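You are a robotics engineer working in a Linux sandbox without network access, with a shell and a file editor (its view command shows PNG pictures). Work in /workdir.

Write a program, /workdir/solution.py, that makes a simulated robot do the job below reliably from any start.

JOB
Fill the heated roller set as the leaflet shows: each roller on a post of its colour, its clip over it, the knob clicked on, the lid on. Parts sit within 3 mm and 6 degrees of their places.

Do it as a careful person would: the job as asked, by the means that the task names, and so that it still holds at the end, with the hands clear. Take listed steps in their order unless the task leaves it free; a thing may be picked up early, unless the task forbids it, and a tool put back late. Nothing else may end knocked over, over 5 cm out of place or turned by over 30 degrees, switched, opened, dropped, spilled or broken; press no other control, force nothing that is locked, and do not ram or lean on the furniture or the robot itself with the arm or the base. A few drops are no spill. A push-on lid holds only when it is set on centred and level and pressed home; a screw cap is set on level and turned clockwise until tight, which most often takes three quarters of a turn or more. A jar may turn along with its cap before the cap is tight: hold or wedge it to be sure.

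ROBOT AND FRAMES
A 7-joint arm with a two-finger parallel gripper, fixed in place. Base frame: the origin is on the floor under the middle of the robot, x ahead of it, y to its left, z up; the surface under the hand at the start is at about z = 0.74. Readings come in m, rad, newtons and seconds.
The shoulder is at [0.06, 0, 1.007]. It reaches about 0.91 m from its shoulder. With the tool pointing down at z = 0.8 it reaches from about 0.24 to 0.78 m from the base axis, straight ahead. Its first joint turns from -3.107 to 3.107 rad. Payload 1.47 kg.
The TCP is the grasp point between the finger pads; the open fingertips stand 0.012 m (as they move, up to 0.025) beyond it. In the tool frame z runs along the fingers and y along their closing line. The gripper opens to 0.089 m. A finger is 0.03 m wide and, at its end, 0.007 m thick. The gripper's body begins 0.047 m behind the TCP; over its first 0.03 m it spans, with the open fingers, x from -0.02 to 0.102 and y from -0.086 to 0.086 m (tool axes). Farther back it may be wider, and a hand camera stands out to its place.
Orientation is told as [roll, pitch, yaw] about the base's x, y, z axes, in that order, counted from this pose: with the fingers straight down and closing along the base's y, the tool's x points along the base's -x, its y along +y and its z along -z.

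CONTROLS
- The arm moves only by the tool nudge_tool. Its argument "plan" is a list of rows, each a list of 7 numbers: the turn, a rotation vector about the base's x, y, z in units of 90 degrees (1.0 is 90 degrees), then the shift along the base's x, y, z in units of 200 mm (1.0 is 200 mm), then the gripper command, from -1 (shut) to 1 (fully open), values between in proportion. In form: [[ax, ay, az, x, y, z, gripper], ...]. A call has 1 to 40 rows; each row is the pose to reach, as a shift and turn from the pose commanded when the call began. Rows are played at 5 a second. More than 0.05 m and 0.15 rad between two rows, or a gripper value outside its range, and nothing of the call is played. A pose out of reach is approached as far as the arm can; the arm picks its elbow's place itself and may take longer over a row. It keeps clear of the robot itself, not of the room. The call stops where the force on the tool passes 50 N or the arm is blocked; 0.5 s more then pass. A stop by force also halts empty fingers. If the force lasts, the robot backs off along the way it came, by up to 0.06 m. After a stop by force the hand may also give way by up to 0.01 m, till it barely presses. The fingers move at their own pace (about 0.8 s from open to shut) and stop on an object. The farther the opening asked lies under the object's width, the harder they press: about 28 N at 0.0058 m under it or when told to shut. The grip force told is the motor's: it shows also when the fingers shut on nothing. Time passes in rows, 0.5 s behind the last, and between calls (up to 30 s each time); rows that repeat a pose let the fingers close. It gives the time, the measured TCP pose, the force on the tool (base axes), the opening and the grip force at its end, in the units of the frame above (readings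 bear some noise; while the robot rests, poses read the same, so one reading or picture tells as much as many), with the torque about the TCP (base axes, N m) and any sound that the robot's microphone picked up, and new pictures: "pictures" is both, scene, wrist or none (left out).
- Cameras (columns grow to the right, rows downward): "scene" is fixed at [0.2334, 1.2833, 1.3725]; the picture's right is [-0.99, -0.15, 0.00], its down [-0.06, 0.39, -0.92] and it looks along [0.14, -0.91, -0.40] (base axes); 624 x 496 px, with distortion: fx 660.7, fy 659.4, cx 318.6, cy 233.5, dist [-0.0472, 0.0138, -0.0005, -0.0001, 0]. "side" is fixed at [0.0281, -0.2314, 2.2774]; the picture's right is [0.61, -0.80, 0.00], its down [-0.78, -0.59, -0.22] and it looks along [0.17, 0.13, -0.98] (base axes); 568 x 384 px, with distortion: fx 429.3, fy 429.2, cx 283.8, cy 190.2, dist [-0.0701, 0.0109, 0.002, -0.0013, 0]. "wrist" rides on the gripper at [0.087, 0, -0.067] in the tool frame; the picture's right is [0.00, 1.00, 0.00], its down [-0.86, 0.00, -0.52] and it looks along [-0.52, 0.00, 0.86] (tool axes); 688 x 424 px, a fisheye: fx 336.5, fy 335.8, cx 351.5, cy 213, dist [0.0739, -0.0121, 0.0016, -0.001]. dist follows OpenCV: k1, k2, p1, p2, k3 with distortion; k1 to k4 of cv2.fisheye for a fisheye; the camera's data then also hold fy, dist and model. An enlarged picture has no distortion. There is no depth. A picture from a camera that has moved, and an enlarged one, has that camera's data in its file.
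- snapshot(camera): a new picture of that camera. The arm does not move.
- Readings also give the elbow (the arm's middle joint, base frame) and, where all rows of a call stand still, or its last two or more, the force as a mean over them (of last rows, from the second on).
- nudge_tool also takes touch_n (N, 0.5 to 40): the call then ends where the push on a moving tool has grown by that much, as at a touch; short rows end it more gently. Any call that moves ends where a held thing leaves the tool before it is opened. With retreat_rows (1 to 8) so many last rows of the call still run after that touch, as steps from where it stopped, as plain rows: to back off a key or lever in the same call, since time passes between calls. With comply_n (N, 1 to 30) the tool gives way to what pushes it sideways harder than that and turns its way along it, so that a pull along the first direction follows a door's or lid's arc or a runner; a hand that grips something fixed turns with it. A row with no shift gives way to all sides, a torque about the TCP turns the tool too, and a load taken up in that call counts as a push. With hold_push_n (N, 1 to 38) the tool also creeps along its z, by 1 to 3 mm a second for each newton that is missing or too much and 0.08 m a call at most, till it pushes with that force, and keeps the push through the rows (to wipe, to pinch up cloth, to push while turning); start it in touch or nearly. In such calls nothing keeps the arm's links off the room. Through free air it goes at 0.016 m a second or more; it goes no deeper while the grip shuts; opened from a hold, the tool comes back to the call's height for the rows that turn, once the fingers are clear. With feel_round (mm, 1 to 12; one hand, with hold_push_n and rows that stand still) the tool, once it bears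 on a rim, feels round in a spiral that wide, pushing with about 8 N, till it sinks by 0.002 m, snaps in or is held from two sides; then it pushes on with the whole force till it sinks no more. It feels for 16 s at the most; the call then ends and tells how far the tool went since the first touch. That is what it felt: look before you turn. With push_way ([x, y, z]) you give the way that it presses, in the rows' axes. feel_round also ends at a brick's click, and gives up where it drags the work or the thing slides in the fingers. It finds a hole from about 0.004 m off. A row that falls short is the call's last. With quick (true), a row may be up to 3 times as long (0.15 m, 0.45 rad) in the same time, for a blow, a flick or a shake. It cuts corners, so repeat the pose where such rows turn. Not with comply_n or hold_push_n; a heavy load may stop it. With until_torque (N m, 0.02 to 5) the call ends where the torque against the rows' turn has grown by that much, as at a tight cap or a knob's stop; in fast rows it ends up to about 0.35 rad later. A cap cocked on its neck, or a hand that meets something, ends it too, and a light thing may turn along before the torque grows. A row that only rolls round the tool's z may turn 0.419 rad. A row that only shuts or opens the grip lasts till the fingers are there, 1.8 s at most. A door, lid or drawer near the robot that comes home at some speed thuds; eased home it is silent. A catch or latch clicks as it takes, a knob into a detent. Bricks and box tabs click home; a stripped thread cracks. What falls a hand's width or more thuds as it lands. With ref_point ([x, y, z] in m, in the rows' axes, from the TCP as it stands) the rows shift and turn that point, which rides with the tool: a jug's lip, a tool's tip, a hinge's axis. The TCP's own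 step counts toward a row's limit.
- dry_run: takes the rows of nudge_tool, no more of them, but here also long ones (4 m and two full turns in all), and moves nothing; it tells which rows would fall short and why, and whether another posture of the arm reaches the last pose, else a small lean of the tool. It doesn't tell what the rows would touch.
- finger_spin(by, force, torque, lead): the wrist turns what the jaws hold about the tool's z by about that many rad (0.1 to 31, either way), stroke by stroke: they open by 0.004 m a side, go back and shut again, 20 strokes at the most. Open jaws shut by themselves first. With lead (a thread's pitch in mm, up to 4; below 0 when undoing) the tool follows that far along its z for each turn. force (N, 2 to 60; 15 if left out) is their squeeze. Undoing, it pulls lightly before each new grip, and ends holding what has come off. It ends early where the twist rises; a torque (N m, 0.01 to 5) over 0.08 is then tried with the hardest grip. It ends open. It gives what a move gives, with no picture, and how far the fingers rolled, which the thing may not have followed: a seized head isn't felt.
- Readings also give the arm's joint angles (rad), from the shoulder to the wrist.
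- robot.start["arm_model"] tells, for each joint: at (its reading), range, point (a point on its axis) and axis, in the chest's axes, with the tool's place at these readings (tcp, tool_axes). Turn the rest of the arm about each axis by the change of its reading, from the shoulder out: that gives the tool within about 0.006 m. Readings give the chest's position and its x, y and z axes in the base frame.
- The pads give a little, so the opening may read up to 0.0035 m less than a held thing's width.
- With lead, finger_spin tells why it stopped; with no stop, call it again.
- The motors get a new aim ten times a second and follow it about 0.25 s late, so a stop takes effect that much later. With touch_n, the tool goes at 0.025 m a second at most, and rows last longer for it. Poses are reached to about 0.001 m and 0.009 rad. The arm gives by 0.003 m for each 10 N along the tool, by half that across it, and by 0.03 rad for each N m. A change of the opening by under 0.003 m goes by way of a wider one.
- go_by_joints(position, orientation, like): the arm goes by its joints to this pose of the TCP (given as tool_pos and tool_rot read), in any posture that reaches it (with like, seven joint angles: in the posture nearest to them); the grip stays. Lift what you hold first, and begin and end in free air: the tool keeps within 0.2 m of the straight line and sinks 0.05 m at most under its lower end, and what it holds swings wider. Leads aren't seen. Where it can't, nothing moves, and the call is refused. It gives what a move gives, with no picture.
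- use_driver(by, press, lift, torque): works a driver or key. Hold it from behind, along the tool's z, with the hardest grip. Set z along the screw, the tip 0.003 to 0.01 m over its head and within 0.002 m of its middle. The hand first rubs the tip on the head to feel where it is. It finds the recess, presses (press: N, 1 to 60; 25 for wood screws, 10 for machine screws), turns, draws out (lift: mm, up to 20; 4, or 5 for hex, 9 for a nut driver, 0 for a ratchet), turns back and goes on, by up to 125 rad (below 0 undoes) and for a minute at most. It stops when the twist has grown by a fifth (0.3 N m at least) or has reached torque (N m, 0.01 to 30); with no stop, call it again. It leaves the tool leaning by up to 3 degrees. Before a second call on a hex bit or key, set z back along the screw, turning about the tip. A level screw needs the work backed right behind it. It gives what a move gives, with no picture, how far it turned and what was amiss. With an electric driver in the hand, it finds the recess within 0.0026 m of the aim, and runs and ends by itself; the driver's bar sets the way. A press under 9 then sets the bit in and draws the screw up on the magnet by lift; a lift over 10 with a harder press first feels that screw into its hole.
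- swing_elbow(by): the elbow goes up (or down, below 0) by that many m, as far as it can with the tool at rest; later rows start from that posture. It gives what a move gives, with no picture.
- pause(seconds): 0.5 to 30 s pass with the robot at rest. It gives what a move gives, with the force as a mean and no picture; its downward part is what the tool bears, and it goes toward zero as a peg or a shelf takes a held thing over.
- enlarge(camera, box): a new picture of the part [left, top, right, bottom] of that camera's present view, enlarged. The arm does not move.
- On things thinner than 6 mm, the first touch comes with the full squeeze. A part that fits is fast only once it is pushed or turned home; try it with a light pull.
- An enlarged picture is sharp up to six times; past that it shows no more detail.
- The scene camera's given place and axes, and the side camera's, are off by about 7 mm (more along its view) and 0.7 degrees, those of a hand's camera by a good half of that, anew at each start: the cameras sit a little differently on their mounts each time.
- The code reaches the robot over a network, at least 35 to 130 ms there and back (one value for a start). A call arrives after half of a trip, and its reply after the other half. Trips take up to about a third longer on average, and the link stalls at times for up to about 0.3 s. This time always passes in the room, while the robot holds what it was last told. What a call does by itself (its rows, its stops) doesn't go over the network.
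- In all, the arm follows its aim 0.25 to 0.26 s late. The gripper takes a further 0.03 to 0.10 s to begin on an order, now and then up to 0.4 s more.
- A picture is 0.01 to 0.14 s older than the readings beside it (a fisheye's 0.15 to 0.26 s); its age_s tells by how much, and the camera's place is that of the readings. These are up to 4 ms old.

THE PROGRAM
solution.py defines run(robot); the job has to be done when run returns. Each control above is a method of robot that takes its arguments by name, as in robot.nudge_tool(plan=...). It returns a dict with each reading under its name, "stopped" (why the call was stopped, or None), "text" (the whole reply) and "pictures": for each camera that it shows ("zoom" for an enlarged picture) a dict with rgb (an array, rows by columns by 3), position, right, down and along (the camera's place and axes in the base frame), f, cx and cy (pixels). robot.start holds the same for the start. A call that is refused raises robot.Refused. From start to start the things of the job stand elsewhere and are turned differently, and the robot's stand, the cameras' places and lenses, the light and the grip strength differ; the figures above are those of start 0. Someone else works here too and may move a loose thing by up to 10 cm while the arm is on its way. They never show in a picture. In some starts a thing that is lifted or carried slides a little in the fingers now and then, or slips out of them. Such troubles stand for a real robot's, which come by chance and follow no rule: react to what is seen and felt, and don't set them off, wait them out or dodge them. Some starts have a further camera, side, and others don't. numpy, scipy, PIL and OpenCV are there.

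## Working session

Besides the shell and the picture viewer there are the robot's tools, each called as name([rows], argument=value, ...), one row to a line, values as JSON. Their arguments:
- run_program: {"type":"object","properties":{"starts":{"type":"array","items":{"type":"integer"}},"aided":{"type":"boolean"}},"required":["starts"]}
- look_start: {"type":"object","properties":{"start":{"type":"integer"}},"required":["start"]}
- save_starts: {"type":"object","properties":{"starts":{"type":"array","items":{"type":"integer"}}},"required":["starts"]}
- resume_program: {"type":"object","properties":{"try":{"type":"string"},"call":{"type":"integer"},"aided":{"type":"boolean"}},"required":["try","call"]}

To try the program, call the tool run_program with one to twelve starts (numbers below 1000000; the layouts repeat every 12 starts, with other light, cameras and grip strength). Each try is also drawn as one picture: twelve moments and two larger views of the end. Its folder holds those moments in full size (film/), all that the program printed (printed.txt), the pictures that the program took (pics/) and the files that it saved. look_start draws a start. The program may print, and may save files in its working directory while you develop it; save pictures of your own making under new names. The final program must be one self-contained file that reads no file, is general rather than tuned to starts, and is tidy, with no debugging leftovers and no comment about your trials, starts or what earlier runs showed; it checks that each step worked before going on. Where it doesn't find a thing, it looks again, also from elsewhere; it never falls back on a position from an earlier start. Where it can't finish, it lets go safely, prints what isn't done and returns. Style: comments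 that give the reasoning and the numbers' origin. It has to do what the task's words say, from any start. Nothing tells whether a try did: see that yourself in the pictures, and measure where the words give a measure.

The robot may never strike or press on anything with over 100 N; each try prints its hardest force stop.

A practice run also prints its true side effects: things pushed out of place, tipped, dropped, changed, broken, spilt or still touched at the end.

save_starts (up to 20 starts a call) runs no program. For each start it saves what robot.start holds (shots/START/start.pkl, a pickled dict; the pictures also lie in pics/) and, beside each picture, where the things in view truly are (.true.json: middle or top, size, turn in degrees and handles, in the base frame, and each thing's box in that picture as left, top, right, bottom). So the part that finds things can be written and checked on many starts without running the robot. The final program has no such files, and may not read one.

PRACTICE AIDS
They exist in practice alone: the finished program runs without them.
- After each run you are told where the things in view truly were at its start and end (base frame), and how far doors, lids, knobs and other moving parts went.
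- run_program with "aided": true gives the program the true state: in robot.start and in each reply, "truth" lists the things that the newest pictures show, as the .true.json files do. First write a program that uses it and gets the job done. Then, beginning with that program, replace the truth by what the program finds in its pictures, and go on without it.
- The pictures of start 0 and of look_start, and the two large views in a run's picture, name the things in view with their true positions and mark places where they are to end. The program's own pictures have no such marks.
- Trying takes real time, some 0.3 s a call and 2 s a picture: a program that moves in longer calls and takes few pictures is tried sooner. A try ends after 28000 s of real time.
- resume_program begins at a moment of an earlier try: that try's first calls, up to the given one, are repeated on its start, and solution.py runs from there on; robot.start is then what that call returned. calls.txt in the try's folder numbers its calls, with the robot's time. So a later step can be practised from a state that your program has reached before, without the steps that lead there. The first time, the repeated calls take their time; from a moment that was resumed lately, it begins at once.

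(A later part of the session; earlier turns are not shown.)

```bash
cd /workdir && cat src/d_world.py src/e_plan.py
```

```text
# ---------------------------------------------------------------- the heater

def spot_heater(view, centre, span, height, yaws):
    """Searches one view, redrawn as from above, for the heater's pattern: three rows of colour on a
    dark deck with a light rim. Gives the best pose and its score, 1 at most."""
    cell = 0.003
    ground = lattice([*(centre[:2] - span - 0.15), height], [*(centre[:2] + span + 0.15), height], cell)[:, :, 0]
    pixels = view.project(ground)
    seen = view.shows(pixels)
    maps = {c: (sample(view.map("filled" if c in COLOURS else "mask", c), pixels) * seen).astype(np.float32)
            for c in COLOURS + ("slate",)}
    maps["deck"] = np.minimum(sum(maps.values()), 1)
    maps["rim"] = (seen - maps["deck"]).astype(np.float32)
    patch = lattice([-0.15, -0.15, 0], [0.15, 0.15, 0], cell)[:, :, 0]
    best = (-1.0, None)
    for yaw in yaws:
        local = patch @ turn(yaw * UP)
        from_deck = DECK.distance(local * [1, 1, 0] + DECK.pose.p * UP)
        shapes = {c: np.any([d.distance(local) < 0.001 for d in DISCS if d.colour == c], 0) for c in COLOURS}
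        shapes["deck"] = from_deck < 0
        shapes["rim"] = (from_deck > 0.003) & (BODY.distance(local * [1, 1, 0] + BODY.pose.p * UP) < 0)
        score = 1.0
        for name, shape in shapes.items():
            share = cv2.matchTemplate(maps[name], (shape / shape.sum()).astype(np.float32), cv2.TM_CCORR)
            score = score * np.maximum(share, 0) ** (1 / 3 if name in COLOURS else 1)
        i, j = np.unravel_index(score.argmax(), score.shape)
        if score[i, j] > best[0]:
            best = (float(score[i, j]), Pose(turn(yaw * UP), ground[i + len(patch) // 2, j + len(patch) // 2]))
    return best[::-1]


def placed(pose, things):
    return [thing.at(pose @ thing.pose) for thing in things]


def calibrate(camera, heater, views):
    """The camera sits some millimetres off its told place. Seen from all sides, the heater's discs
    agree on one place only with the right correction: solve for both together."""
    own = []
    for view in views:
        pose, score = spot_heater(view, heater.p, 0.03, heater.p[2], yaw_of(heater) + np.arange(-2, 3) * 0.035)
        if score > 0.15:
            pose, support = refine(pose, DISCS, [view], (0.005, 0.003, 0.0015), LEVEL, placed(pose, POSTS))
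            if support > 0.6:
                own.append((view, pose))
    if len(own) < 3:
        return heater, np.inf
    slack = np.r_[LEVEL * [1, 1, 0.2, 1, 1, 1], [0.008] * 3, [0.012] * 3]
    for _ in range(2):
        found = []
        for view, pose in own:
            for disc in placed(pose, DISCS):
                points, planes, _ = find_outline(disc, view, 0.0012, placed(pose, POSTS))
                found.append((view, pose.into(points), planes @ view.pose.R))
        for reach in (0.2, 0.05, 0.005, 0.001, 0.001):
            A, b, left = np.diag(slack ** -2.0), np.zeros(12), []
            for view, local, planes in found:
                seen_from = view.pose.inverse() @ heater
                points, normals = seen_from.out(local), planes @ seen_from.R
                errors = (points * planes).sum(1)
                J = np.hstack([normals, np.cross(local, normals), -planes, -np.cross(points, planes)])
                weighted = J.T * edge_weights(errors, view, heater.p, reach)
                A, b = A + weighted @ J, b - weighted @ errors
                left.append(errors)
            step = np.linalg.solve(A, b)
            heater, camera.error = heater.nudged(step[:6]), camera.error.nudged(step[6:])
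        own = [(view, heater) for view, _ in own]
    return heater, float(np.median(np.abs(np.concatenate(left))))


# ---------------------------------------------------------------- the rest of the table

def find_leaflet(views, rng):
    """The leaflet leans on an easel. Its print, matched between views, gives points on its front.
    Gives a list with a block in its place, or an empty one."""
    finder, features = cv2.SIFT_create(1500), []
    for view in views:
        grey = cv2.normalize(cv2.cvtColor(view.rgb, cv2.COLOR_RGB2GRAY), None, 0, 255, cv2.NORM_MINMAX)
        keys, descriptors = finder.detectAndCompute(grey, view.map("clear"))
        if len(keys) > 2:
            features.append((view.pose.p, view.rays([key.pt for key in keys]), descriptors))
    points = [np.empty((0, 3))]
    for i, (eye_a, rays_a, descriptors_a) in enumerate(features):
        for eye_b, rays_b, descriptors_b in features[i + 1:i + 3]:
            in_plane = np.abs(unit(np.cross(rays_a, eye_b - eye_a)) @ rays_b.T) < 0.004
            likeness = unit(descriptors_a) @ unit(descriptors_b).T
            a = np.flatnonzero((likeness * in_plane).max(1) > np.maximum(likeness.max(1) - 0.01, 0.85))
            u, v = rays_a[a], rays_b[(likeness * in_plane)[a].argmax(1)]
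            normal = np.cross(u, v)
            depth = (np.cross(eye_b - eye_a, v) * normal).sum(1) / ((normal ** 2).sum(1) + 1e-9)
            points.append(eye_a + depth[:, None] * u)
    points = np.concatenate(points)
    points = points[(np.abs(points[:, 2] - TABLE - 0.2) < 0.185) & (np.linalg.norm(points[:, :2], axis=1) < 1.3)]
    best = np.zeros(len(points), bool)
    for _ in range(1500 if len(points) > 30 else 0):
        a, b, c = points[rng.choice(len(points), 3, replace=False)]
        normal = unit(np.cross(b - a, c - a))
        on_plane = np.abs((points - a) @ normal) < 0.004
        if 0.1 < abs(normal[2]) < 0.85 and on_plane.sum() > best.sum():
            best = on_plane
    points = points[best]
    if len(points) < 30:
        return []
    points = points[cKDTree(points).query(points, 8)[0][:, -1] < 0.06]
    normal = np.linalg.svd(points - points.mean(0), full_matrices=False)[2][2]
    front = Pose(axes_from(normal * np.sign(normal[2]), UP), points.mean(0))
    across = front.into(points)[:, 0]
    foot = (TABLE - front.p[2]) / front.R[2, 1]
    middle = [(across.min() + across.max()) / 2, foot + LEAFLET.half[1], -LEAFLET.half[2]]
    return [Thing("leaflet", "white", LEAFLET, front @ Pose(p=middle))]


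def find_boards(views):
    """The height of the ground in each cell of the map: the table, or a board where it looks like
    wood. Red less blue is about 0.06 of the brightness on the table and 0.34 on wood."""
    ground = lattice([*MAP_LOW + 0.0015, TABLE + BOARD], [*MAP_HIGH - 0.001, TABLE + BOARD], 4 * CELL)[:, :, 0]
    votes = np.zeros(ground.shape[:2])
    for view in views:
        pixels, smooth = view.project(ground), view.map("smooth")
        warmth = (smooth[..., 0] - smooth[..., 2]) / (view.map("grey") + 12)
        bare = sum(view.map("mask", colour) for colour in COLOURS + ("dark",)) == 0
        votes += view.shows(pixels) * sample(np.sign(warmth - 0.21) * bare, pixels)
    wood = cv2.morphologyEx((votes > 0).astype(np.uint8), cv2.MORPH_OPEN, disc(3))
    wood = cv2.morphologyEx(wood, cv2.MORPH_CLOSE, disc(8))
    return np.float32(TABLE + BOARD * np.kron(wood, np.ones((4, 4), np.uint8)))


class Table:
    """What is known of the table: the heater with its filled seats, the loose parts, the rest."""

    def __init__(self, heater, views, rng):
        self.rng = rng
        self.leaflet, self.ground = find_leaflet(views, rng), find_boards(views)
        self.loose, self.filled = [], []
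        self.move_heater(heater)
        self.take_stock(views)
        self.level_places = self._level_places()

    def _level_places(self):
        """Points 0.035 clear of a board's edge. They lie among the things that stand on the table,
        and so on the table."""
        outline = np.concatenate([t.cloud() for t in self.loose + self.assembly[:1]])[:, :2].astype(np.float32)
        hull = cv2.convexHull(outline)
        places = lattice([*outline.min(0), 0], [*outline.max(0), 0], 0.015).reshape(-1, 3)
        places = places[[cv2.pointPolygonTest(hull, p[:2].tolist(), True) > 0.04 for p in places]]
        around = np.array([self.ground[cells(places + 0.035 * heading(a))] for a in np.arange(12) * np.pi / 6])
        places[:, 2] = around[0]
        return places[np.ptp(around, axis=0) < 0.001]

    def move_heater(self, pose):
        self.heater, self.assembly = pose, placed(pose, [BODY, DECK, SHAFT] + POSTS + self.filled)

    def fill(self, seat):
        self.filled.append(seat)
        self.assembly += placed(self.heater, [seat])

    def things(self):
        return self.leaflet + self.assembly + self.loose

    def others(self, thing=None):
        """All that may hide a thing, or be taken for it."""
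        return [t for t in self.assembly + self.loose + placed(self.heater, DISCS) if t is not thing and t.kind != "deck"]

    def free_seats(self, part):
        """The seats for such a part that are empty and, for a clip, have their roller."""
        rollers = [tuple(seat.pose.p[:2]) for seat in self.filled]
        return [seat for seat in SEATS if seat.like(part) and seat not in self.filled
                and (seat.kind != "clip" or tuple(seat.pose.p[:2]) in rollers)]

    def missing(self, part):
        """How many such parts are unaccounted for."""
        return sum(map(part.like, SEATS)) - sum(map(part.like, self.filled + self.loose))

    def strike_off(self, views):
        """Forgets the loose parts that these views show to have left their places, and gives them."""
        gone = []
        for thing in self.loose:
            marked, unmarked = coverage(thing, best_views(views, thing.pose.p, 3), self.others(thing))
            if marked + unmarked > 60 and marked < unmarked:
                gone.append(thing)
        self.loose = [thing for thing in self.loose if thing not in gone]
        return gone

    def take_stock(self, views, centre=np.zeros(3), radius=1.05):
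        """Looks in these views, round a point, for all the parts that are unaccounted for."""
        low, high = np.maximum(centre[:2] - radius, MAP_LOW), np.minimum(centre[:2] + radius, MAP_HIGH)
        grid = lattice([*low, TABLE + 0.008], [*high, TABLE + 0.14], 0.006).reshape(-1, 3)
        grid = grid[(np.linalg.norm((grid - centre)[:, :2], axis=1) < radius) & (np.hypot(*grid.T[:2]) > 0.2)]
        body = self.assembly[0]
        grid = grid[body.distance(grid) > 0.003]
        for leaflet in self.leaflet:
            local = leaflet.pose.into(grid)
            grid = grid[(local[:, 2] > 0.014) | (np.abs(local[:, 0]) > LEAFLET.half[0])]
        wanted = {(seat.kind, seat.colour) for seat in SEATS if self.missing(seat)}
        clouds = occupied(views, sorted({colour for _, colour in wanted}), grid, self.others())
        searches = [(colour, ("roller", "clip"), clouds[colour]) for colour in COLOURS if colour in clouds]
        if ("lid", "dark") in wanted:
            searches.append(("dark", ("lid",), clouds["dark"][np.abs(clouds["dark"][:, 2] - TABLE - 0.095) < 0.018]))
        if ("knob", "dark") in wanted:
            low_down = (clouds["dark"][:, 2] < TABLE + 0.035) | (body.distance(clouds["dark"]) < 0.03)
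            searches.append(("dark", ("knob",), clouds["dark"][low_down]))
        for colour, kinds, points in searches:
            for thing in sorted(explain(views, colour, kinds, points, self.others(), self.rng), key=lambda t: -t.match):
                print("   saw", thing, np.round(thing.pose.p, 4), round(np.degrees(thing.tilt())), round(thing.match, 2), self.missing(thing))  #D
                if self.missing(thing):
                    self.loose.append(thing)

    def track_heater(self, views, held=None):
        """Fits the heater's pose anew, by its bare discs, its parts and its deck. False if it isn't
        near where it was."""
        covered = {tuple(seat.pose.p[:2]): seat for seat in self.filled if seat.colour != "dark"}
        pieces = [covered.get(tuple(mark.pose.p[:2]), mark) for mark in DISCS] + [DECK]
        others = [t for t in self.others() if t.kind not in ("body", "disc")] + ([held] if held else [])
        pose, support = refine(self.heater, pieces, views, (0.004, 0.002, 0.001), ON_TABLE, others)
        moved = np.linalg.norm(pose.out(DECK.shape.half * CORNERS) - self.heater.out(DECK.shape.half * CORNERS), axis=1)
        print("   heater", np.round(self.heater.into(pose.p) * 1e3, 2), round(wrap(yaw_of(pose) - yaw_of(self.heater)) * 1e3, 1), round(support, 2))  #D
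        if support > 0.3 and moved.max() > 0.001:  # less is within one picture's error
            self.move_heater(pose)
        return support > 0.3


# ---------------------------------------------------------------- room for the hand

CELL = 0.001
MAP_LOW, MAP_HIGH = np.array([-0.4, -1.06]), np.array([1.12, 1.06])  # all that the arm can reach
MARGINS = (0.0015, 0.003, 0.006, 0.012)
CRAMPED = (np.inf, 2.0, 0.8, 0.1, 0.0)  # the cost of a pose, by how many of the margins it keeps
CRUISE = TABLE + 0.145  # the lowest point of hand and load on the way: 0.035 over rollers on their posts


def cells(points):
    last = np.round((MAP_HIGH - MAP_LOW) / CELL) - 1
    return tuple(np.clip(np.rint((points[:, :2] - MAP_LOW) / CELL), 0, last).astype(int).T)


def relief_of(thing):
    """A thing's top as seen from above, once for each margin, and its window in the map."""
    if thing.relief is None:
        pieces = thing.whole()
        cloud = np.concatenate([piece.cloud() for piece in pieces])
        (i0, i1), (j0, j1) = cells(np.array([cloud.min(0) - 0.015, cloud.max(0) + 0.015]))
        top = cloud[:, 2].max()
        points = lattice([*MAP_LOW + CELL * np.array([i0, j0]), top], [*MAP_LOW + CELL * np.array([i1, j1]), top], CELL)
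        heights = np.zeros(points.shape[:2], np.float32)
        points, falling = points.reshape(-1, 3), np.arange(heights.size)
        while len(falling):
            gap = np.min([piece.distance(points[falling]) for piece in pieces], 0)
            heights.flat[falling[gap < 0.0003]] = points[falling[gap < 0.0003], 2]
            points[falling, 2] -= np.maximum(gap, 0.001)
            falling = falling[(gap >= 0.0003) & (points[falling, 2] > cloud[:, 2].min())]
        layers = [cv2.dilate(heights, disc(int(margin / CELL + 0.01))) + margin for margin in MARGINS]
        thing.relief = np.s_[i0:i1 + 1, j0:j1 + 1], np.stack(layers, -1)
    return thing.relief


class Relief:
    """The heights of all that is on the table. What is above them can also be reached from above."""

    def __init__(self, ground, things):
        self.heights = np.repeat(ground[..., None] + np.float32(MARGINS[0]), len(MARGINS), -1)
        for thing in things:
            window, layers = relief_of(thing)
            np.maximum(self.heights[window], layers, out=self.heights[window])

    def room(self, points):
        """How many of the margins these points keep."""
        return int((self.heights[cells(points)] < points[:, 2:]).all(0).sum())


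@functools.lru_cache(None)
def hand_cloud(millimetres):
    """Points on the hand (tool frame) at this opening: close together on the fingers, and with
    3 mm to spare farther up, where its shape is known less well."""
    clouds = []
    for i, (centre, half) in enumerate(zip(*hand_boxes(millimetres / 1000))):
        spare, spacing = (0.0, 0.005 if i % 5 < 2 else 0.009) if i < FINGER_BOXES else (0.003, 0.013)
        cloud = Block(2 * (half + spare), spacing=spacing).cloud
        clouds.append(centre + np.unique(cloud, axis=0))
    return np.concatenate(clouds)


def bulk(opening, held=None):
    """Points on the hand and on what it holds (tool frame)."""
    return np.concatenate([hand_cloud(round(opening * 1000))] + [p.cloud() for p in (held.whole() if held else ())])


def aloft(pose, points):
    """This pose, raised till none of the points (tool frame) is under the cruising height."""
    return pose.shifted(UP * max(CRUISE - pose.out(points)[:, 2].min(), 0))


BOWL = 0.068 * np.concatenate([np.sin(a) * heading(np.linspace(0, 6.28, int(2 + 18 * np.sin(a)))) - np.cos(a) * UP
                               for a in np.linspace(0, np.pi / 2, 5)])  # the links are about 0.1 thick


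def underside(model, joints):
    """Points under the wrist and the forearm, which come low when the hand is tilted."""
    points = model.forward(joints)[1]
    centres = points[5] + np.array([0, 0.2, 0.4, 0.6])[:, None] * (points[3] - points[5])
    return (centres[:, None] + BOWL).reshape(-1, 3)


# ---------------------------------------------------------------- choosing grasps

Grasp = collections.namedtuple("Grasp", "cost tool width opening")  # tool: its pose in the thing's frame
Landing = collections.namedtuple("Landing", "cost pose seat")  # seat is None at a spot on the table
END_OVER_END = np.diag([-1.0, 1.0, -1.0])  # leaves a clip's gap where it is
STEEPEST = np.radians(77)  # the most that the hand is tilted
LET_GO = 0.005  # how much wider than a part the fingers open between its neighbours on the heater
REGRASP = 3.0  # the cost of setting a part down to take it anew


def awkwardness(R):
    """Tilting costs, and more so with the camera underneath, where it sees little."""
    return np.arccos(np.clip(-R[2, 2], -1, 1)) ** 2 + max(-R[2, 0], 0)


def side_grasps(thing):
    """For each turn of the hand with the pads on the thing's sides: its cost, the width, and the
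    tool's poses (thing's frame) at several depths, with their own costs."""
    length, up = thing.shape.length, thing.pose.R[2]
    spins = np.arange(4) * np.pi / 2 if thing.kind == "lid" else np.arange(24) * np.pi / 12
    if thing.kind != "lid" and thing.tilt() > 0.1:
        spins = np.r_[spins, np.arctan2(up[1], up[0]) + np.array([0, np.pi])]  # closing line level
    axis = np.arange(-length / 2, length / 2, 0.001)[:, None] * UP
    for lean in np.radians(np.arange(-165, 181, 15)):
        depths = []
        for along in (0.3, 0.17, 0.04, -0.04, -0.17, -0.3):
            for past in (0.012, 0.007, 0.003, -0.001):
                tip = Pose(tool_axes(0, lean), along * length * UP).nudged([0, 0, past, 0, 0, 0])
                x, _, z = tip.into(axis).T
                contact = 0.001 * ((np.abs(x) < 0.0135) & (np.abs(z + 0.02) < 0.0175)).sum()
                end = np.sign(along)
                to_spare = (end * tip.out([[0.016, 0, 0], [-0.016, 0, 0]])[:, 2]).min() + length / 2
                if contact >= 0.007 and end * np.cos(lean) > -0.01 and to_spare > 0.0035:
                    depths.append((max(1 - contact / 0.021, 0) + 0.1 * (0.3 - abs(along)), tip))
        depths.sort(key=lambda depth: depth[0])
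        for spin in spins if depths else ():
            askew = np.arccos(abs(dict(clip=np.sin(spin), lid=np.cos(spin)).get(thing.kind, 1)))
            if thing.kind == "clip" and askew > 1.06:  # a pad would slip into the gap
                continue
            width = 2 * thing.shape.half[0 if askew > 1.5 else 1]
            yield 1.5 * askew, width, Pose(turn(spin * UP)), depths


def end_grasps(thing):
    """The same with the pads on the two ends of a lying part, to get it out of a tight place."""
    if thing.tilt() < 1.2:
        return
    for end in (UP, -UP):
        R = axes_from([-1, 0, 0], end)
        depths = [(50 * (0.009 - past + abs(aside)), Pose(R, R @ [aside, 0, past]))
                  for aside in (0, 0.008, -0.008) for past in (0.009, 0.003)]
        for lean in np.radians(np.arange(-45, 46, 15)):
            yield 2.0, thing.shape.length, Pose(turn((np.arctan2(*thing.pose.R[2, 1::-1]) + lean) * UP)), depths


class Planner:
    """Chooses how to take a part and where to bring it, for the table as it is now."""

    def __init__(self, arm, table, without=None):
        self.model, self.joints, self.table = arm.model, arm.joints, table
        self.relief = Relief(table.ground, [thing for thing in table.things() if thing is not without])

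    def spots(self):
        """Places on the table to set a part down on, the roomiest first."""
        free = (self.relief.heights[::4, ::4, 0] < TABLE + BOARD + 0.004).astype(np.uint8)
        space = 4 * CELL * cv2.distanceTransform(free, cv2.DIST_L2, 5)
        places = self.table.level_places
        i, j = cells(places)
        away = np.linalg.norm((places - self.model.shoulder)[:, :2], axis=1)
        merit = np.minimum(space[i // 4, j // 4], 0.14) - 0.3 * np.abs(away - 0.48)
        spots = []
        for n in np.argsort(-merit):
            if 0.28 < away[n] < 0.67 and all(np.linalg.norm(places[n] - spot) > 0.07 for spot in spots):
                spots.append(places[n])
            if len(spots) == 6:
                break
        return spots

    def rate(self, pose, opening, held, joints):
        """What a tool pose costs for want of room and in travel from these joint angles, and its posture."""
        hand = bulk(opening)
        cost = CRAMPED[self.relief.room(pose.out(hand))]
        low = self.model.solve(pose) if cost < np.inf else None
        high = None if low is None else self.model.solve(aloft(pose, bulk(opening, held)), low)
        if high is None or self.relief.room(underside(self.model, low)) < 3:
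            return np.inf, None
        return cost + 0.04 * np.abs(high - joints).max() + 0.5 * max(abs(high[6]) - 2.5, 0), high

    def cheapest(self, landings, held, opening, joints, limit):
        best, tool = Landing(limit, None, None), held.pose.inverse()
        rated = [(landing.cost + awkwardness(landing.pose.R @ tool.R), landing) for landing in landings
                 if -(landing.pose.R @ tool.R)[2, 2] > np.cos(STEEPEST)]
        for cost, landing in sorted(rated, key=lambda pair: pair[0]):
            if cost >= best.cost:
                break
            if landing.seat is None:
                footprint = held.at(landing.pose.shifted(0.012 * UP)).whole()[-1].cloud()
                if self.relief.room(footprint) < len(MARGINS):
                    continue
            cost += self.rate(landing.pose @ tool, opening, held, joints)[0]
            if cost < best.cost:
                best = landing._replace(cost=cost)
        return best if best.pose else None

    def on_heater(self, held):
        """The poses in which a held part is on one of its free seats."""
        closing = held.pose.R[1]
        if abs(closing[2]) > 0.5 or held.kind == "clip" and abs(closing[0]) < np.cos(0.56):
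            return []
        yaws = dict(clip=[0.0], lid=[0.0, np.pi]).get(held.kind, np.arange(16) * np.pi / 8)
        if held.kind in ("roller", "knob"):
            yaws = yaws - np.arctan2(closing[1], closing[0])
        ends = [np.eye(3)] if held.colour == "dark" else [np.eye(3), END_OVER_END]
        return [Landing(0.1 * (seat.pose.p[0] != 0), self.table.heater @ seat.pose @ Pose(end @ turn(yaw * UP)), seat)
                for seat in self.table.free_seats(held) for yaw in yaws for end in ends]

    def on_table(self, held):
        """The poses in which it rests at a free spot: on end if the hand can tilt so far, else lying."""
        rests = [(REGRASP, np.eye(3))] + [(REGRASP, END_OVER_END)] * (held.colour != "dark")
        if held.kind != "lid":
            upward = [0, -1, 0] if held.kind == "clip" else -held.pose.R[2] * [1, 1, 0] + [1e-6, 0, 0]
            rests.append((2.5 * REGRASP, axes_from(upward, UP).T))
        for cost, R in rests:
            height = -held.at(Pose(R)).whole()[-1].cloud()[:, 2].min()
            for n, spot in enumerate(self.spots):
                for yaw in np.arange(12) * np.pi / 6:
                    yield Landing(cost + 0.1 * n, Pose(turn(yaw * UP) @ R, spot + height * UP), None)

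    def landing(self, held, width, joints=None, limit=np.inf, seats=True):
        """Where to bring a part that is held so (tool frame): a seat, or a spot for a new grasp."""
        joints = self.joints if joints is None else joints
        best = self.cheapest(self.on_heater(held), held, width + LET_GO, joints, limit) if seats else None
        limit = best.cost if best else limit
        if limit > REGRASP:
            best = self.cheapest(self.on_table(held), held, min(width + 0.016, OPEN), joints, limit) or best
        return best

    def grasp(self, thing, shunned=()):
        """The grasp that costs least together with its landing, or None. `shunned` are turns of the
        hand that have failed on this part."""
        options = []
        for cost, width, spin, depths in itertools.chain(side_grasps(thing), end_grasps(thing)):
            R = thing.pose.R @ spin.R @ depths[0][1].R
            if -R[2, 2] > np.cos(STEEPEST) and abs(R[2, 1]) < 0.45:
                cost += awkwardness(R) + sum(1.5 * (np.linalg.norm(R - old) < 0.6) for old in shunned)
                options.append((cost, width, spin, depths))
        best, weighed = Grasp(np.inf, None, None, None), 0
        for cost, width, spin, depths in sorted(options, key=lambda option: option[0]):
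            if cost >= best.cost or best.tool and weighed > 60:
                break
            fits = []
            for (shallow, tip), gap in itertools.product(depths, (0.016, 0.008)):
                if not fits or shallow + CRAMPED[3] < min(fits)[0]:
                    tool, opening = (spin @ tip).nudged([0, 0, -fingertip(width), 0, 0, 0]), min(width + gap, OPEN)
                    reaching = bulk(opening) + (fingertip(width) - fingertip(opening)) * UP
                    room = self.relief.room((thing.pose @ tool).out(reaching))
                    fits += [(shallow + CRAMPED[room], len(fits), shallow, tool, opening)] * (room > 0)
            if not fits or cost + min(fits)[0] >= best.cost:
                continue
            _, _, shallow, tool, opening = min(fits)
            held = thing.at(tool.inverse())
            more, joints = self.rate(thing.pose @ tool, opening, held, self.joints)
            cost += shallow + more
            if cost < best.cost:
                weighed += 1
                landing = self.landing(held, width, joints, best.cost - cost)
                if landing:
                    best = Grasp(cost + landing.cost, tool, width, opening)
        return best if best.tool else None

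    def route(self, goal, points):
        """Postures to pass on the way to `goal`, so that these points (tool frame) stay clear: none,
        or ones with the hand drawn in and up."""
        start = self.joints
        drawn_in = [np.r_[joints[0], -0.3, 0, 1.85, 0, 1.6, joints[6]] for joints in (start, goal)]
        for vias in ([], [(drawn_in[0] + drawn_in[1] + start + goal) / 4], drawn_in[:1], drawn_in[1:]):
            stops = [start, *vias, goal]
            postures = [a + (b - a) * s for a, b in zip(stops, stops[1:]) for s in np.linspace(0.06, 0.94, 14)]
            clouds = (self.model.forward(joints)[0].out(points) for joints in postures)
            if all(cloud[:, 2].min() > CRUISE - 0.018 and self.relief.room(cloud) == len(MARGINS) for cloud in clouds):
                return vias
        return drawn_in
```

```bash
cd /workdir && cat src/f_arm.py src/g_job.py src/rec.py build.sh show.sh
```

```text
# ---------------------------------------------------------------- the arm

GAZE = unit([-0.42, 0, 0.91])  # a line of sight (tool frame) that passes well clear of the fingers


class Arm:
    """Moves the hand and takes its pictures."""

    def __init__(self, robot):
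        self.robot, self.reply = robot, robot.start
        self.model = Kinematics(robot.start)
        self.aim, self.opening = self.tool, OPEN
        self.lens = robot.start["pictures"]["wrist"]
        self.camera = Camera(self.lens, self.tool)

    @property
    def tool(self):
        return Pose(Rotation.from_euler("xyz", self.reply["tool_rot"]).as_matrix() @ TOOL_ZERO, self.reply["tool_pos"])

    @property
    def joints(self):
        return np.array(self.reply["joint angles"])

    @property
    def width(self):
        return self.reply["grip_width"]

    @property
    def force(self):
        return np.array(self.reply["wrist_force"])

    def move(self, *poses, opening=None, speed=0.2, hold=0, **guards):
        """Goes through the poses in straight lines. False if something stopped it."""
        self.opening = self.opening if opening is None else float(np.clip(opening, 0, OPEN))
        path = [self.aim]
        for pose in poses:
            start = path[-1]
            shift, twist = pose.p - start.p, rotvec_of(pose.R @ start.R.T)
            count = int(max(np.linalg.norm(shift) / (0.2 * speed), np.linalg.norm(twist) / 0.14)) + 1
            path += [Pose(turn(twist * s) @ start.R, start.p + shift * s) for s in np.arange(1, count + 1) / count]
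        path = (path[1:] or path) + path[-1:] * hold
        for first in range(0, len(path), 40):
            stretch = path[first:first + 40]
            plan = [np.r_[rotvec_of(pose.R @ self.aim.R.T) / (np.pi / 2), (pose.p - self.aim.p) / 0.2,
                          2 * self.opening / OPEN - 1].tolist() for pose in stretch]
            self.reply = self.robot.nudge_tool(plan=plan, **guards)
            arrived = not self.reply["stopped"] and "out of reach" not in self.reply["text"]
            gave_way = "comply_n" in guards or "hold_push_n" in guards
            self.aim = stretch[-1] if arrived and not gave_way else self.tool
            if not arrived:
                return False
        return True

    def swing(self, pose, goal):
        """Turns all joints evenly to `goal`, the posture for this pose, in hops that are nearly straight."""
        start = self.joints
        hops = int(np.abs((goal - start) / [1.0, 1.2, 2.0, 1.5, 1.5, 1.5, 3.2]).max()) + 1
        for hop in range(hops):
            postures = [start + (goal - start) * (hop + s) / hops for s in np.linspace(0.125, 1, 8)]
            poses = [self.model.forward(joints)[0] for joints in postures]
            if hop == hops - 1:
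                poses[-1] = pose
            if not self._go_by_joints(poses[-1], postures[-1]):
                if not self.move(*poses) or np.abs(self.joints - postures[-1]).max() > 0.15:
                    self._go_by_joints(poses[-1], postures[-1])
        return np.linalg.norm(self.tool.p - pose.p) < 0.01 and np.linalg.norm(self.tool.R - pose.R) < 0.07

    def _go_by_joints(self, pose, joints):
        try:
            self.reply = self.robot.go_by_joints(
                position=pose.p.tolist(), like=joints.tolist(),
                orientation=Rotation.from_matrix(pose.R @ TOOL_ZERO).as_euler("xyz").tolist())
        except self.robot.Refused:
            return False
        stopped = self.reply["stopped"]
        self.reply = self.robot.pause(seconds=0.5)  # the arm lags by 0.25 s, and a picture by as much again
        self.aim = self.tool if stopped else pose
        return True

    def overview(self):
        return View(self.robot.snapshot(camera="wrist")["pictures"]["wrist"], self.camera, self.width)

    def close_up(self, points):
        """An enlarged picture of a square that takes in these points, as far as they are in view."""
        plain = View(self.lens, self.camera, self.width)
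        plain.given = self.tool @ self.camera.mount
        size = np.array([plain.width, plain.height])
        pixels = np.clip(plain.project(points), 0, size)
        half = int(np.clip(np.ptp(pixels, axis=0).max() / 2, 60, plain.height // 2))
        middle = np.clip((pixels.min(0) + pixels.max(0)) / 2, half, size - half).astype(int)
        reply = self.robot.enlarge(camera="wrist", box=np.r_[middle - half, middle + half].tolist())
        return View(reply["pictures"]["zoom"], self.camera, self.width)

    def viewpoint(self, point, distance, yaw, lean):
        """The tool's pose from which the camera sees a point at this distance."""
        R = tool_axes(yaw, lean)
        return Pose(R, point - R @ (self.camera.mount.p + distance * GAZE))


# ---------------------------------------------------------------- the job

# How far above its seat a part first meets the post, roller, shaft or rollers that it goes over.
ENTRY = dict(roller=POST_LENGTH, clip=0.062, knob=SHAFT.shape.length, lid=0.062 - PANEL_Z)


class Stuck(Exception):
    """The job can't go on."""


class Job:
    def __init__(self, robot):
        self.arm, self.rng = Arm(robot), np.random.default_rng(0)
        self.table = None
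        self.held = None  # what is in the hand, in the tool's frame

    def log(self, *words):  #D
        arm = self.arm  #D
        print(arm.robot._n, arm.reply["time"], *words, "| F", arm.force, "w", arm.width, arm.reply["stopped"] or "", flush=True)  #D

    # ------------------------------------------------------------ getting about

    def rise(self, speed=0.15):
        pose = aloft(self.arm.aim, bulk(self.arm.width, self.held))
        if pose.p[2] > self.arm.aim.p[2] + 0.003:
            self.arm.move(pose, speed=speed)

    def travel(self, pose):
        """Goes to a pose by way of the cruising height. False if it can't be reached."""
        arm, goal = self.arm, self.arm.model.solve(pose)
        if goal is None:
            return False
        self.rise()
        if self.table:
            for via in Planner(arm, self.table).route(goal, bulk(arm.width, self.held)):
                self.log("via", np.round(via, 2))  #D
                arm.swing(arm.model.forward(via)[0], via)
        return arm.swing(pose, goal)

    # ------------------------------------------------------------ looking

    def survey(self, offset=0.0):
        """Pictures of all that the arm can reach, from two arcs 0.48 above the table."""
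        arm, views = self.arm, []
        stations = list(enumerate(np.radians(np.arange(-80, 101, 15)) + offset))
        for n, bearing in stations[::1 if arm.model.bearing(arm.tool.p) < 0.2 else -1]:
            radius, lean = (0.44, 0.45) if n % 2 else (0.62, 0.66)
            R = tool_axes(np.pi + bearing, lean)
            eye = arm.model.shoulder * [1, 1, 0] + radius * heading(bearing) + (TABLE + 0.48) * UP
            if self.travel(Pose(R, eye - R @ arm.camera.mount.p)):
                views.append(arm.overview())
        return views

    def look_round(self, place):
        """Pictures of one part of the table, from four sides."""
        arm, views = self.arm, []
        bearing = arm.model.bearing(place)
        away = np.clip(np.linalg.norm((place - arm.model.shoulder)[:2]), 0.42, 0.64)
        for out, aside in ((-0.02, 0.13), (0.1, 0.06), (0.1, -0.06), (-0.02, -0.13)):
            eye = arm.model.shoulder * [1, 1, 0] + turn(bearing * UP) @ [away + out, aside, TABLE + 0.4]
            ahead = np.arctan2((place - eye) @ heading(bearing), 0.4)
            R = tool_axes(np.pi + bearing, np.clip(0.4 + ahead, 0.15, 1.0))
            if self.travel(Pose(R, eye - R @ arm.camera.mount.p)):
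                views.append(arm.overview())
        return views

    def get_to_know(self):
        """Finds the heater, calibrates the camera on it, then finds all else."""
        arm, views = self.arm, []
        arm.move(arm.aim.shifted(UP * max(TABLE + 0.38 - arm.aim.p[2], 0)), opening=OPEN)  # over the leaflet
        for offset in (0.0, -0.65, 0.65):
            views += self.survey(offset)
            spotted = [spot_heater(view, view.pose.p, 0.25, TABLE + DECK_HEIGHT, np.arange(0, 2 * np.pi, 0.1))
                       for view in views[-13:]]
            heater, score = max(spotted, key=lambda pair: pair[1], default=(None, 0))
            self.log("heater", score)  #D
            if score < 0.3:
                continue
            close = []
            for yaw, lean, distance in ((2.6, 0, 0.26), (1.3, 0.6, 0.24), (0, -0.1, 0.27), (-1.3, 0.43, 0.32), (-2.6, 0, 0.3)):
                if self.travel(arm.viewpoint(heater.p, distance, arm.model.bearing(heater.p) + np.pi + yaw, lean)):
                    close.append(arm.close_up(heater.p + 0.11 * heading(np.arange(12) * np.pi / 6)))
            arm.camera.balance(close, heater)
            for view in views:
                view.forget()
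            heater, error = calibrate(arm.camera, heater, close + best_views(views, heater.p, 7))
            self.log("calibrated", error, heater.p, np.degrees(yaw_of(heater)), arm.camera.error.p, rotvec_of(arm.camera.error.R))  #D
            arm.robot.note("cal", (arm.camera.gain, arm.camera.error.R, arm.camera.error.p, heater.R, heater.p))  #D
            if error < 0.0005:
                self.table = Table(heater, views, self.rng)
                return
        raise Stuck("the heater wasn't found")

    def search(self, place=None, offset=0.0):
        """Takes stock anew, round one place or everywhere."""
        self.log("search", place)  #D
        self.rise()
        self.arm.move(opening=OPEN)
        views = self.survey(offset) if place is None else self.look_round(place)
        self.table.strike_off(views)
        self.table.take_stock(views, *(() if place is None else (place, 0.3)))

    def find_heater_again(self):
        arm, table = self.arm, self.table
        for yaw in (0.0, 1.3, -1.3):
            if self.travel(arm.viewpoint(table.heater.p, 0.4, arm.model.bearing(table.heater.p) + np.pi + yaw, 0.4)):
                view = arm.overview()
                pose, score = spot_heater(view, table.heater.p, 0.15, table.heater.p[2], np.arange(0, 2 * np.pi, 0.05))
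                self.log("heater again", score, pose.p)  #D
                if score > 0.15:
                    table.move_heater(refine(pose, [DECK], [view], (0.01, 0.005), ON_TABLE)[0])
                    if table.track_heater([view]):
                        return
        raise Stuck("the heater is no longer to be seen")

    def look_closely(self, thing, views):
        """The loose thing as these views show it, or None if it isn't there."""
        table = self.table
        seen = settle(thing, views, table.others(thing), (0.005, 0.003, 0.0015, 0.001))
        self.log("look", thing, np.round(seen.pose.p, 4), np.round((seen.pose.p - thing.pose.p) * 1e3, 1), np.round(np.degrees(rotvec_of(seen.pose.R @ thing.pose.R.T)), 1), round(seen.match, 2))  #D
        self.arm.robot.note("look", (seen.kind, seen.colour, seen.pose.R, seen.pose.p, thing.pose.R, thing.pose.p))  #D
        table.loose.remove(thing)
        if seen.match < 0.3:
            return None
        table.loose.append(seen)
        return seen

    # ------------------------------------------------------------ taking a part

    def pick(self, thing, grasp):
        """True when the part is in the hand."""
        arm, table = self.arm, self.table
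        pose = thing.pose @ grasp.tool
        self.log("PICK", thing, np.round(thing.pose.p, 3), "tilt", round(np.degrees(thing.tilt())), "hand", round(np.degrees(angle_between(pose.R[:, 2], -UP))), "cost", round(grasp.cost, 2), grasp.opening)  #D
        if not self.travel(aloft(pose, bulk(grasp.opening))):
            return False
        views = [arm.overview()]
        gone = table.strike_off(views)
        if gone:
            self.log("gone", *gone)  #D
            self.search(gone[0].pose.p)
            return False
        over = thing.cloud()[:, 2].max() + 0.015 - pose.out(bulk(grasp.opening))[:, 2].min()
        arm.move(pose.shifted(over * UP), opening=grasp.opening, speed=0.15)
        views.append(arm.close_up(thing.pose.out((thing.shape.half + 0.01) * CORNERS)))
        seen = self.look_closely(thing, views)
        if seen is None:
            self.search(thing.pose.p)
            return False
        pose = seen.pose @ grasp.tool
        arm.move(pose.shifted((over - 0.009) * UP))
        lag = (arm.aim.p - arm.tool.p) * [0.7, 0.7, 0]
        arm.move(pose.shifted(lag), touch_n=5)
        self.log("down", np.round((arm.tool.p - pose.p) * 1e3, 1), np.round(lag * 1e3, 1))  #D
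        if np.linalg.norm(arm.tool.p - pose.p) > 0.005:
            self.rise()
            return False
        arm.move(opening=0)
        self.log("shut", np.round((arm.tool.p - pose.p) * 1e3, 1), grasp.width, arm.reply["finger_force"])  #D
        table.loose.remove(seen)
        if abs(arm.width - grasp.width) > 0.006:
            arm.move(opening=grasp.opening)
            self.search(seen.pose.p)
            return False
        self.held = seen.at(arm.tool.inverse() @ seen.pose)
        self.held.pose.p[1] = 0
        self.rise()
        return True

    # ------------------------------------------------------------ putting it in its place

    def holding(self):
        return self.arm.width > 0.008

    def deliver(self):
        """Brings the held part to a seat or, for a better grasp, to a spot on the table."""
        arm, table = self.arm, self.table
        landing = Planner(arm, table).landing(self.held, arm.width + 0.001)
        self.log("landing", landing and (round(landing.cost, 2), landing.seat and landing.seat.pose.p, np.round(landing.pose.p, 3)))  #D
        if landing is None:
            raise Stuck("no landing")
        goal = landing.pose @ self.held.pose.inverse()
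        if self.holding():
            self.travel(aloft(goal, bulk(arm.width, self.held)))
        entry = ENTRY[self.held.kind] if landing.seat else 0.005
        if self.holding():
            arm.move(goal.shifted((entry + 0.015) * UP), speed=0.15)
        if not self.holding():
            self.log("LOST")  #D
            self.held = None
            self.search(arm.tool.p)
            return
        view = arm.close_up(np.r_[arm.tool.out(self.held.cloud()), table.assembly[1].cloud()])
        before = self.held
        self.held = locate_in_hand(self.held, view, table.others(), self.rng)
        self.log("in hand", np.round((self.held.pose.p - before.pose.p) * 1e3, 2), np.round(np.degrees(rotvec_of(self.held.pose.R @ before.pose.R.T)), 1), round(self.held.match, 2))  #D
        arm.robot.note("held", (before.kind, before.colour, self.held.pose.R, self.held.pose.p, before.pose.R, before.pose.p, table.heater.R, table.heater.p, [SEATS.index(s) for s in table.filled]))  #D
        pose = landing.pose
        if landing.seat:
            pose = table.heater.inverse() @ pose
            table.track_heater([view], self.held.at(view.tool @ self.held.pose))
            pose = table.heater @ pose
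        goal = pose @ self.held.pose.inverse()
        foot = self.held.pose.out(self.held.pose.into([0, 0, 0]) * 0 - pose.R[2] * self.held.shape.half[2])
        arm.move(goal.shifted((entry + 0.006) * UP))
        lag = (goal.out(foot) - arm.tool.out(foot)) * [0.7, 0.7, 0]
        self.log("lag", np.round(lag * 1e3, 2), np.round(rotvec_of(arm.tool.R @ goal.R.T) * 1e3))  #D
        for height in (entry + 0.002, entry - 0.006, entry / 2, 0.004, -0.004) if entry > 0.02 else (entry + 0.002, entry - 0.003, -0.004):
            arrived = arm.move(goal.shifted(lag + height * UP), touch_n=10)
            self.log("  at", np.round((arm.tool.out(foot) - goal.out(foot)) * 1e3, 2), arm.reply["moment"], arm.reply["text"] if "click" in arm.reply["text"] else "")  #D
            if not arrived:
                break
        if landing.seat and (self.held.kind == "knob" or arm.tool.p[2] - goal.p[2] > 0.003):
            arm.move(hold=5, hold_push_n=25, feel_round=3, push_way=[0, 0, -1])
            self.log("  felt", np.round((arm.tool.out(foot) - goal.out(foot)) * 1e3, 2), arm.reply["text"])  #D
        part, self.held = self.held.at(arm.tool @ self.held.pose), None
        arm.move(opening=arm.width + 0.001 + (LET_GO if landing.seat else 0.016))
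        self.rise(0.1)
        arm.close_up(part.pose.out((part.shape.half + 0.02) * CORNERS))  #D
        if landing.seat:
            table.fill(landing.seat)
        else:
            table.loose.append(part.at(top_up(part.pose)))

    def fit_one(self, seat):
        """Gets one part of this seat's sort onto the heater."""
        table, count = self.table, len(self.table.filled)
        for attempt in range(6):
            if not any(seat.like(thing) for thing in table.loose):
                self.search(offset=0.13 * attempt)
            planner = Planner(self.arm, table)
            options = [(planner.grasp(thing), thing) for thing in table.loose if seat.like(thing)]
            grasp, thing = min((o for o in options if o[0]), key=lambda option: option[0].cost, default=(None, None))
            if grasp is None:
                self.log("NO GRASP", seat)  #D
                return False
            if self.pick(thing, grasp):
                self.deliver()
            if len(table.filled) > count:
                return True
        return False


def run(robot):
    robot = _Rec(robot)  #D
    job = Job(robot)
    try:  #D
        job.get_to_know()
        for seat in SEATS:
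            job.fit_one(seat)
        job.look_round(job.table.heater.p)
    except Exception:  #D
        import traceback; print(traceback.format_exc())  #D
    print("real", _tm.time() - robot._t0, " " * 3000)  #D

# ---- development recorder
import pickle as _pk, time as _tm
class _Rec:
    def __init__(s, robot):
        s._r=robot; s.start=robot.start; s.Refused=robot.Refused; s._f=open('log.pkl','wb'); s._n=0; s._t0=_tm.time(); s._save('start',{},robot.start,0)
    def _save(s,name,kw,r,dt):
        d=dict(r); d['pictures']={c:{**{k:v for k,v in p.items() if k!='rgb'},'jpg':cv2.imencode('.jpg',p['rgb'][:,:,::-1],[cv2.IMWRITE_JPEG_QUALITY,95,cv2.IMWRITE_JPEG_SAMPLING_FACTOR,cv2.IMWRITE_JPEG_SAMPLING_FACTOR_444])[1].tobytes()} for c,p in (r.get('pictures') or {}).items()}
        _pk.dump((s._n,name,kw,d,dt),s._f); s._f.flush()
    def note(s,name,obj):
        _pk.dump((s._n,'note',name,obj,0),s._f); s._f.flush()
    def __getattr__(s,name):
        f=getattr(s._r,name)
        def call(**kw):
            t=_tm.time(); s._n+=1
            try: r=f(**kw)
            except s.Refused as e:
                print('   [refused]',s._n,name,e); s._save(name,kw,{'refused':str(e)},_tm.time()-t); raise
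            s._save(name,kw,r,_tm.time()-t); return r
        return call
#!/bin/bash
cd /workdir
if [ "$1" = final ]; then cat src/[a-k]_*.py | grep -v '#D$' > solution.py; else cat src/[a-k]_*.py src/rec.py $1 > solution.py; fi
python -c "import solution"
#!/bin/bash
grep -v '^ *$' runs/$1/printed.txt | grep -v '^[a-z_ ]*[a-z]:\|^joints allow\|^stopped in\|^the tool went' | sed 's/| F.*\] w /w /; s/np.float64//g; s/array//g; s/stopped in row \([0-9]*\): the force on the tool changed.*/TOUCH/' | cut -c1-${2:-170}
```

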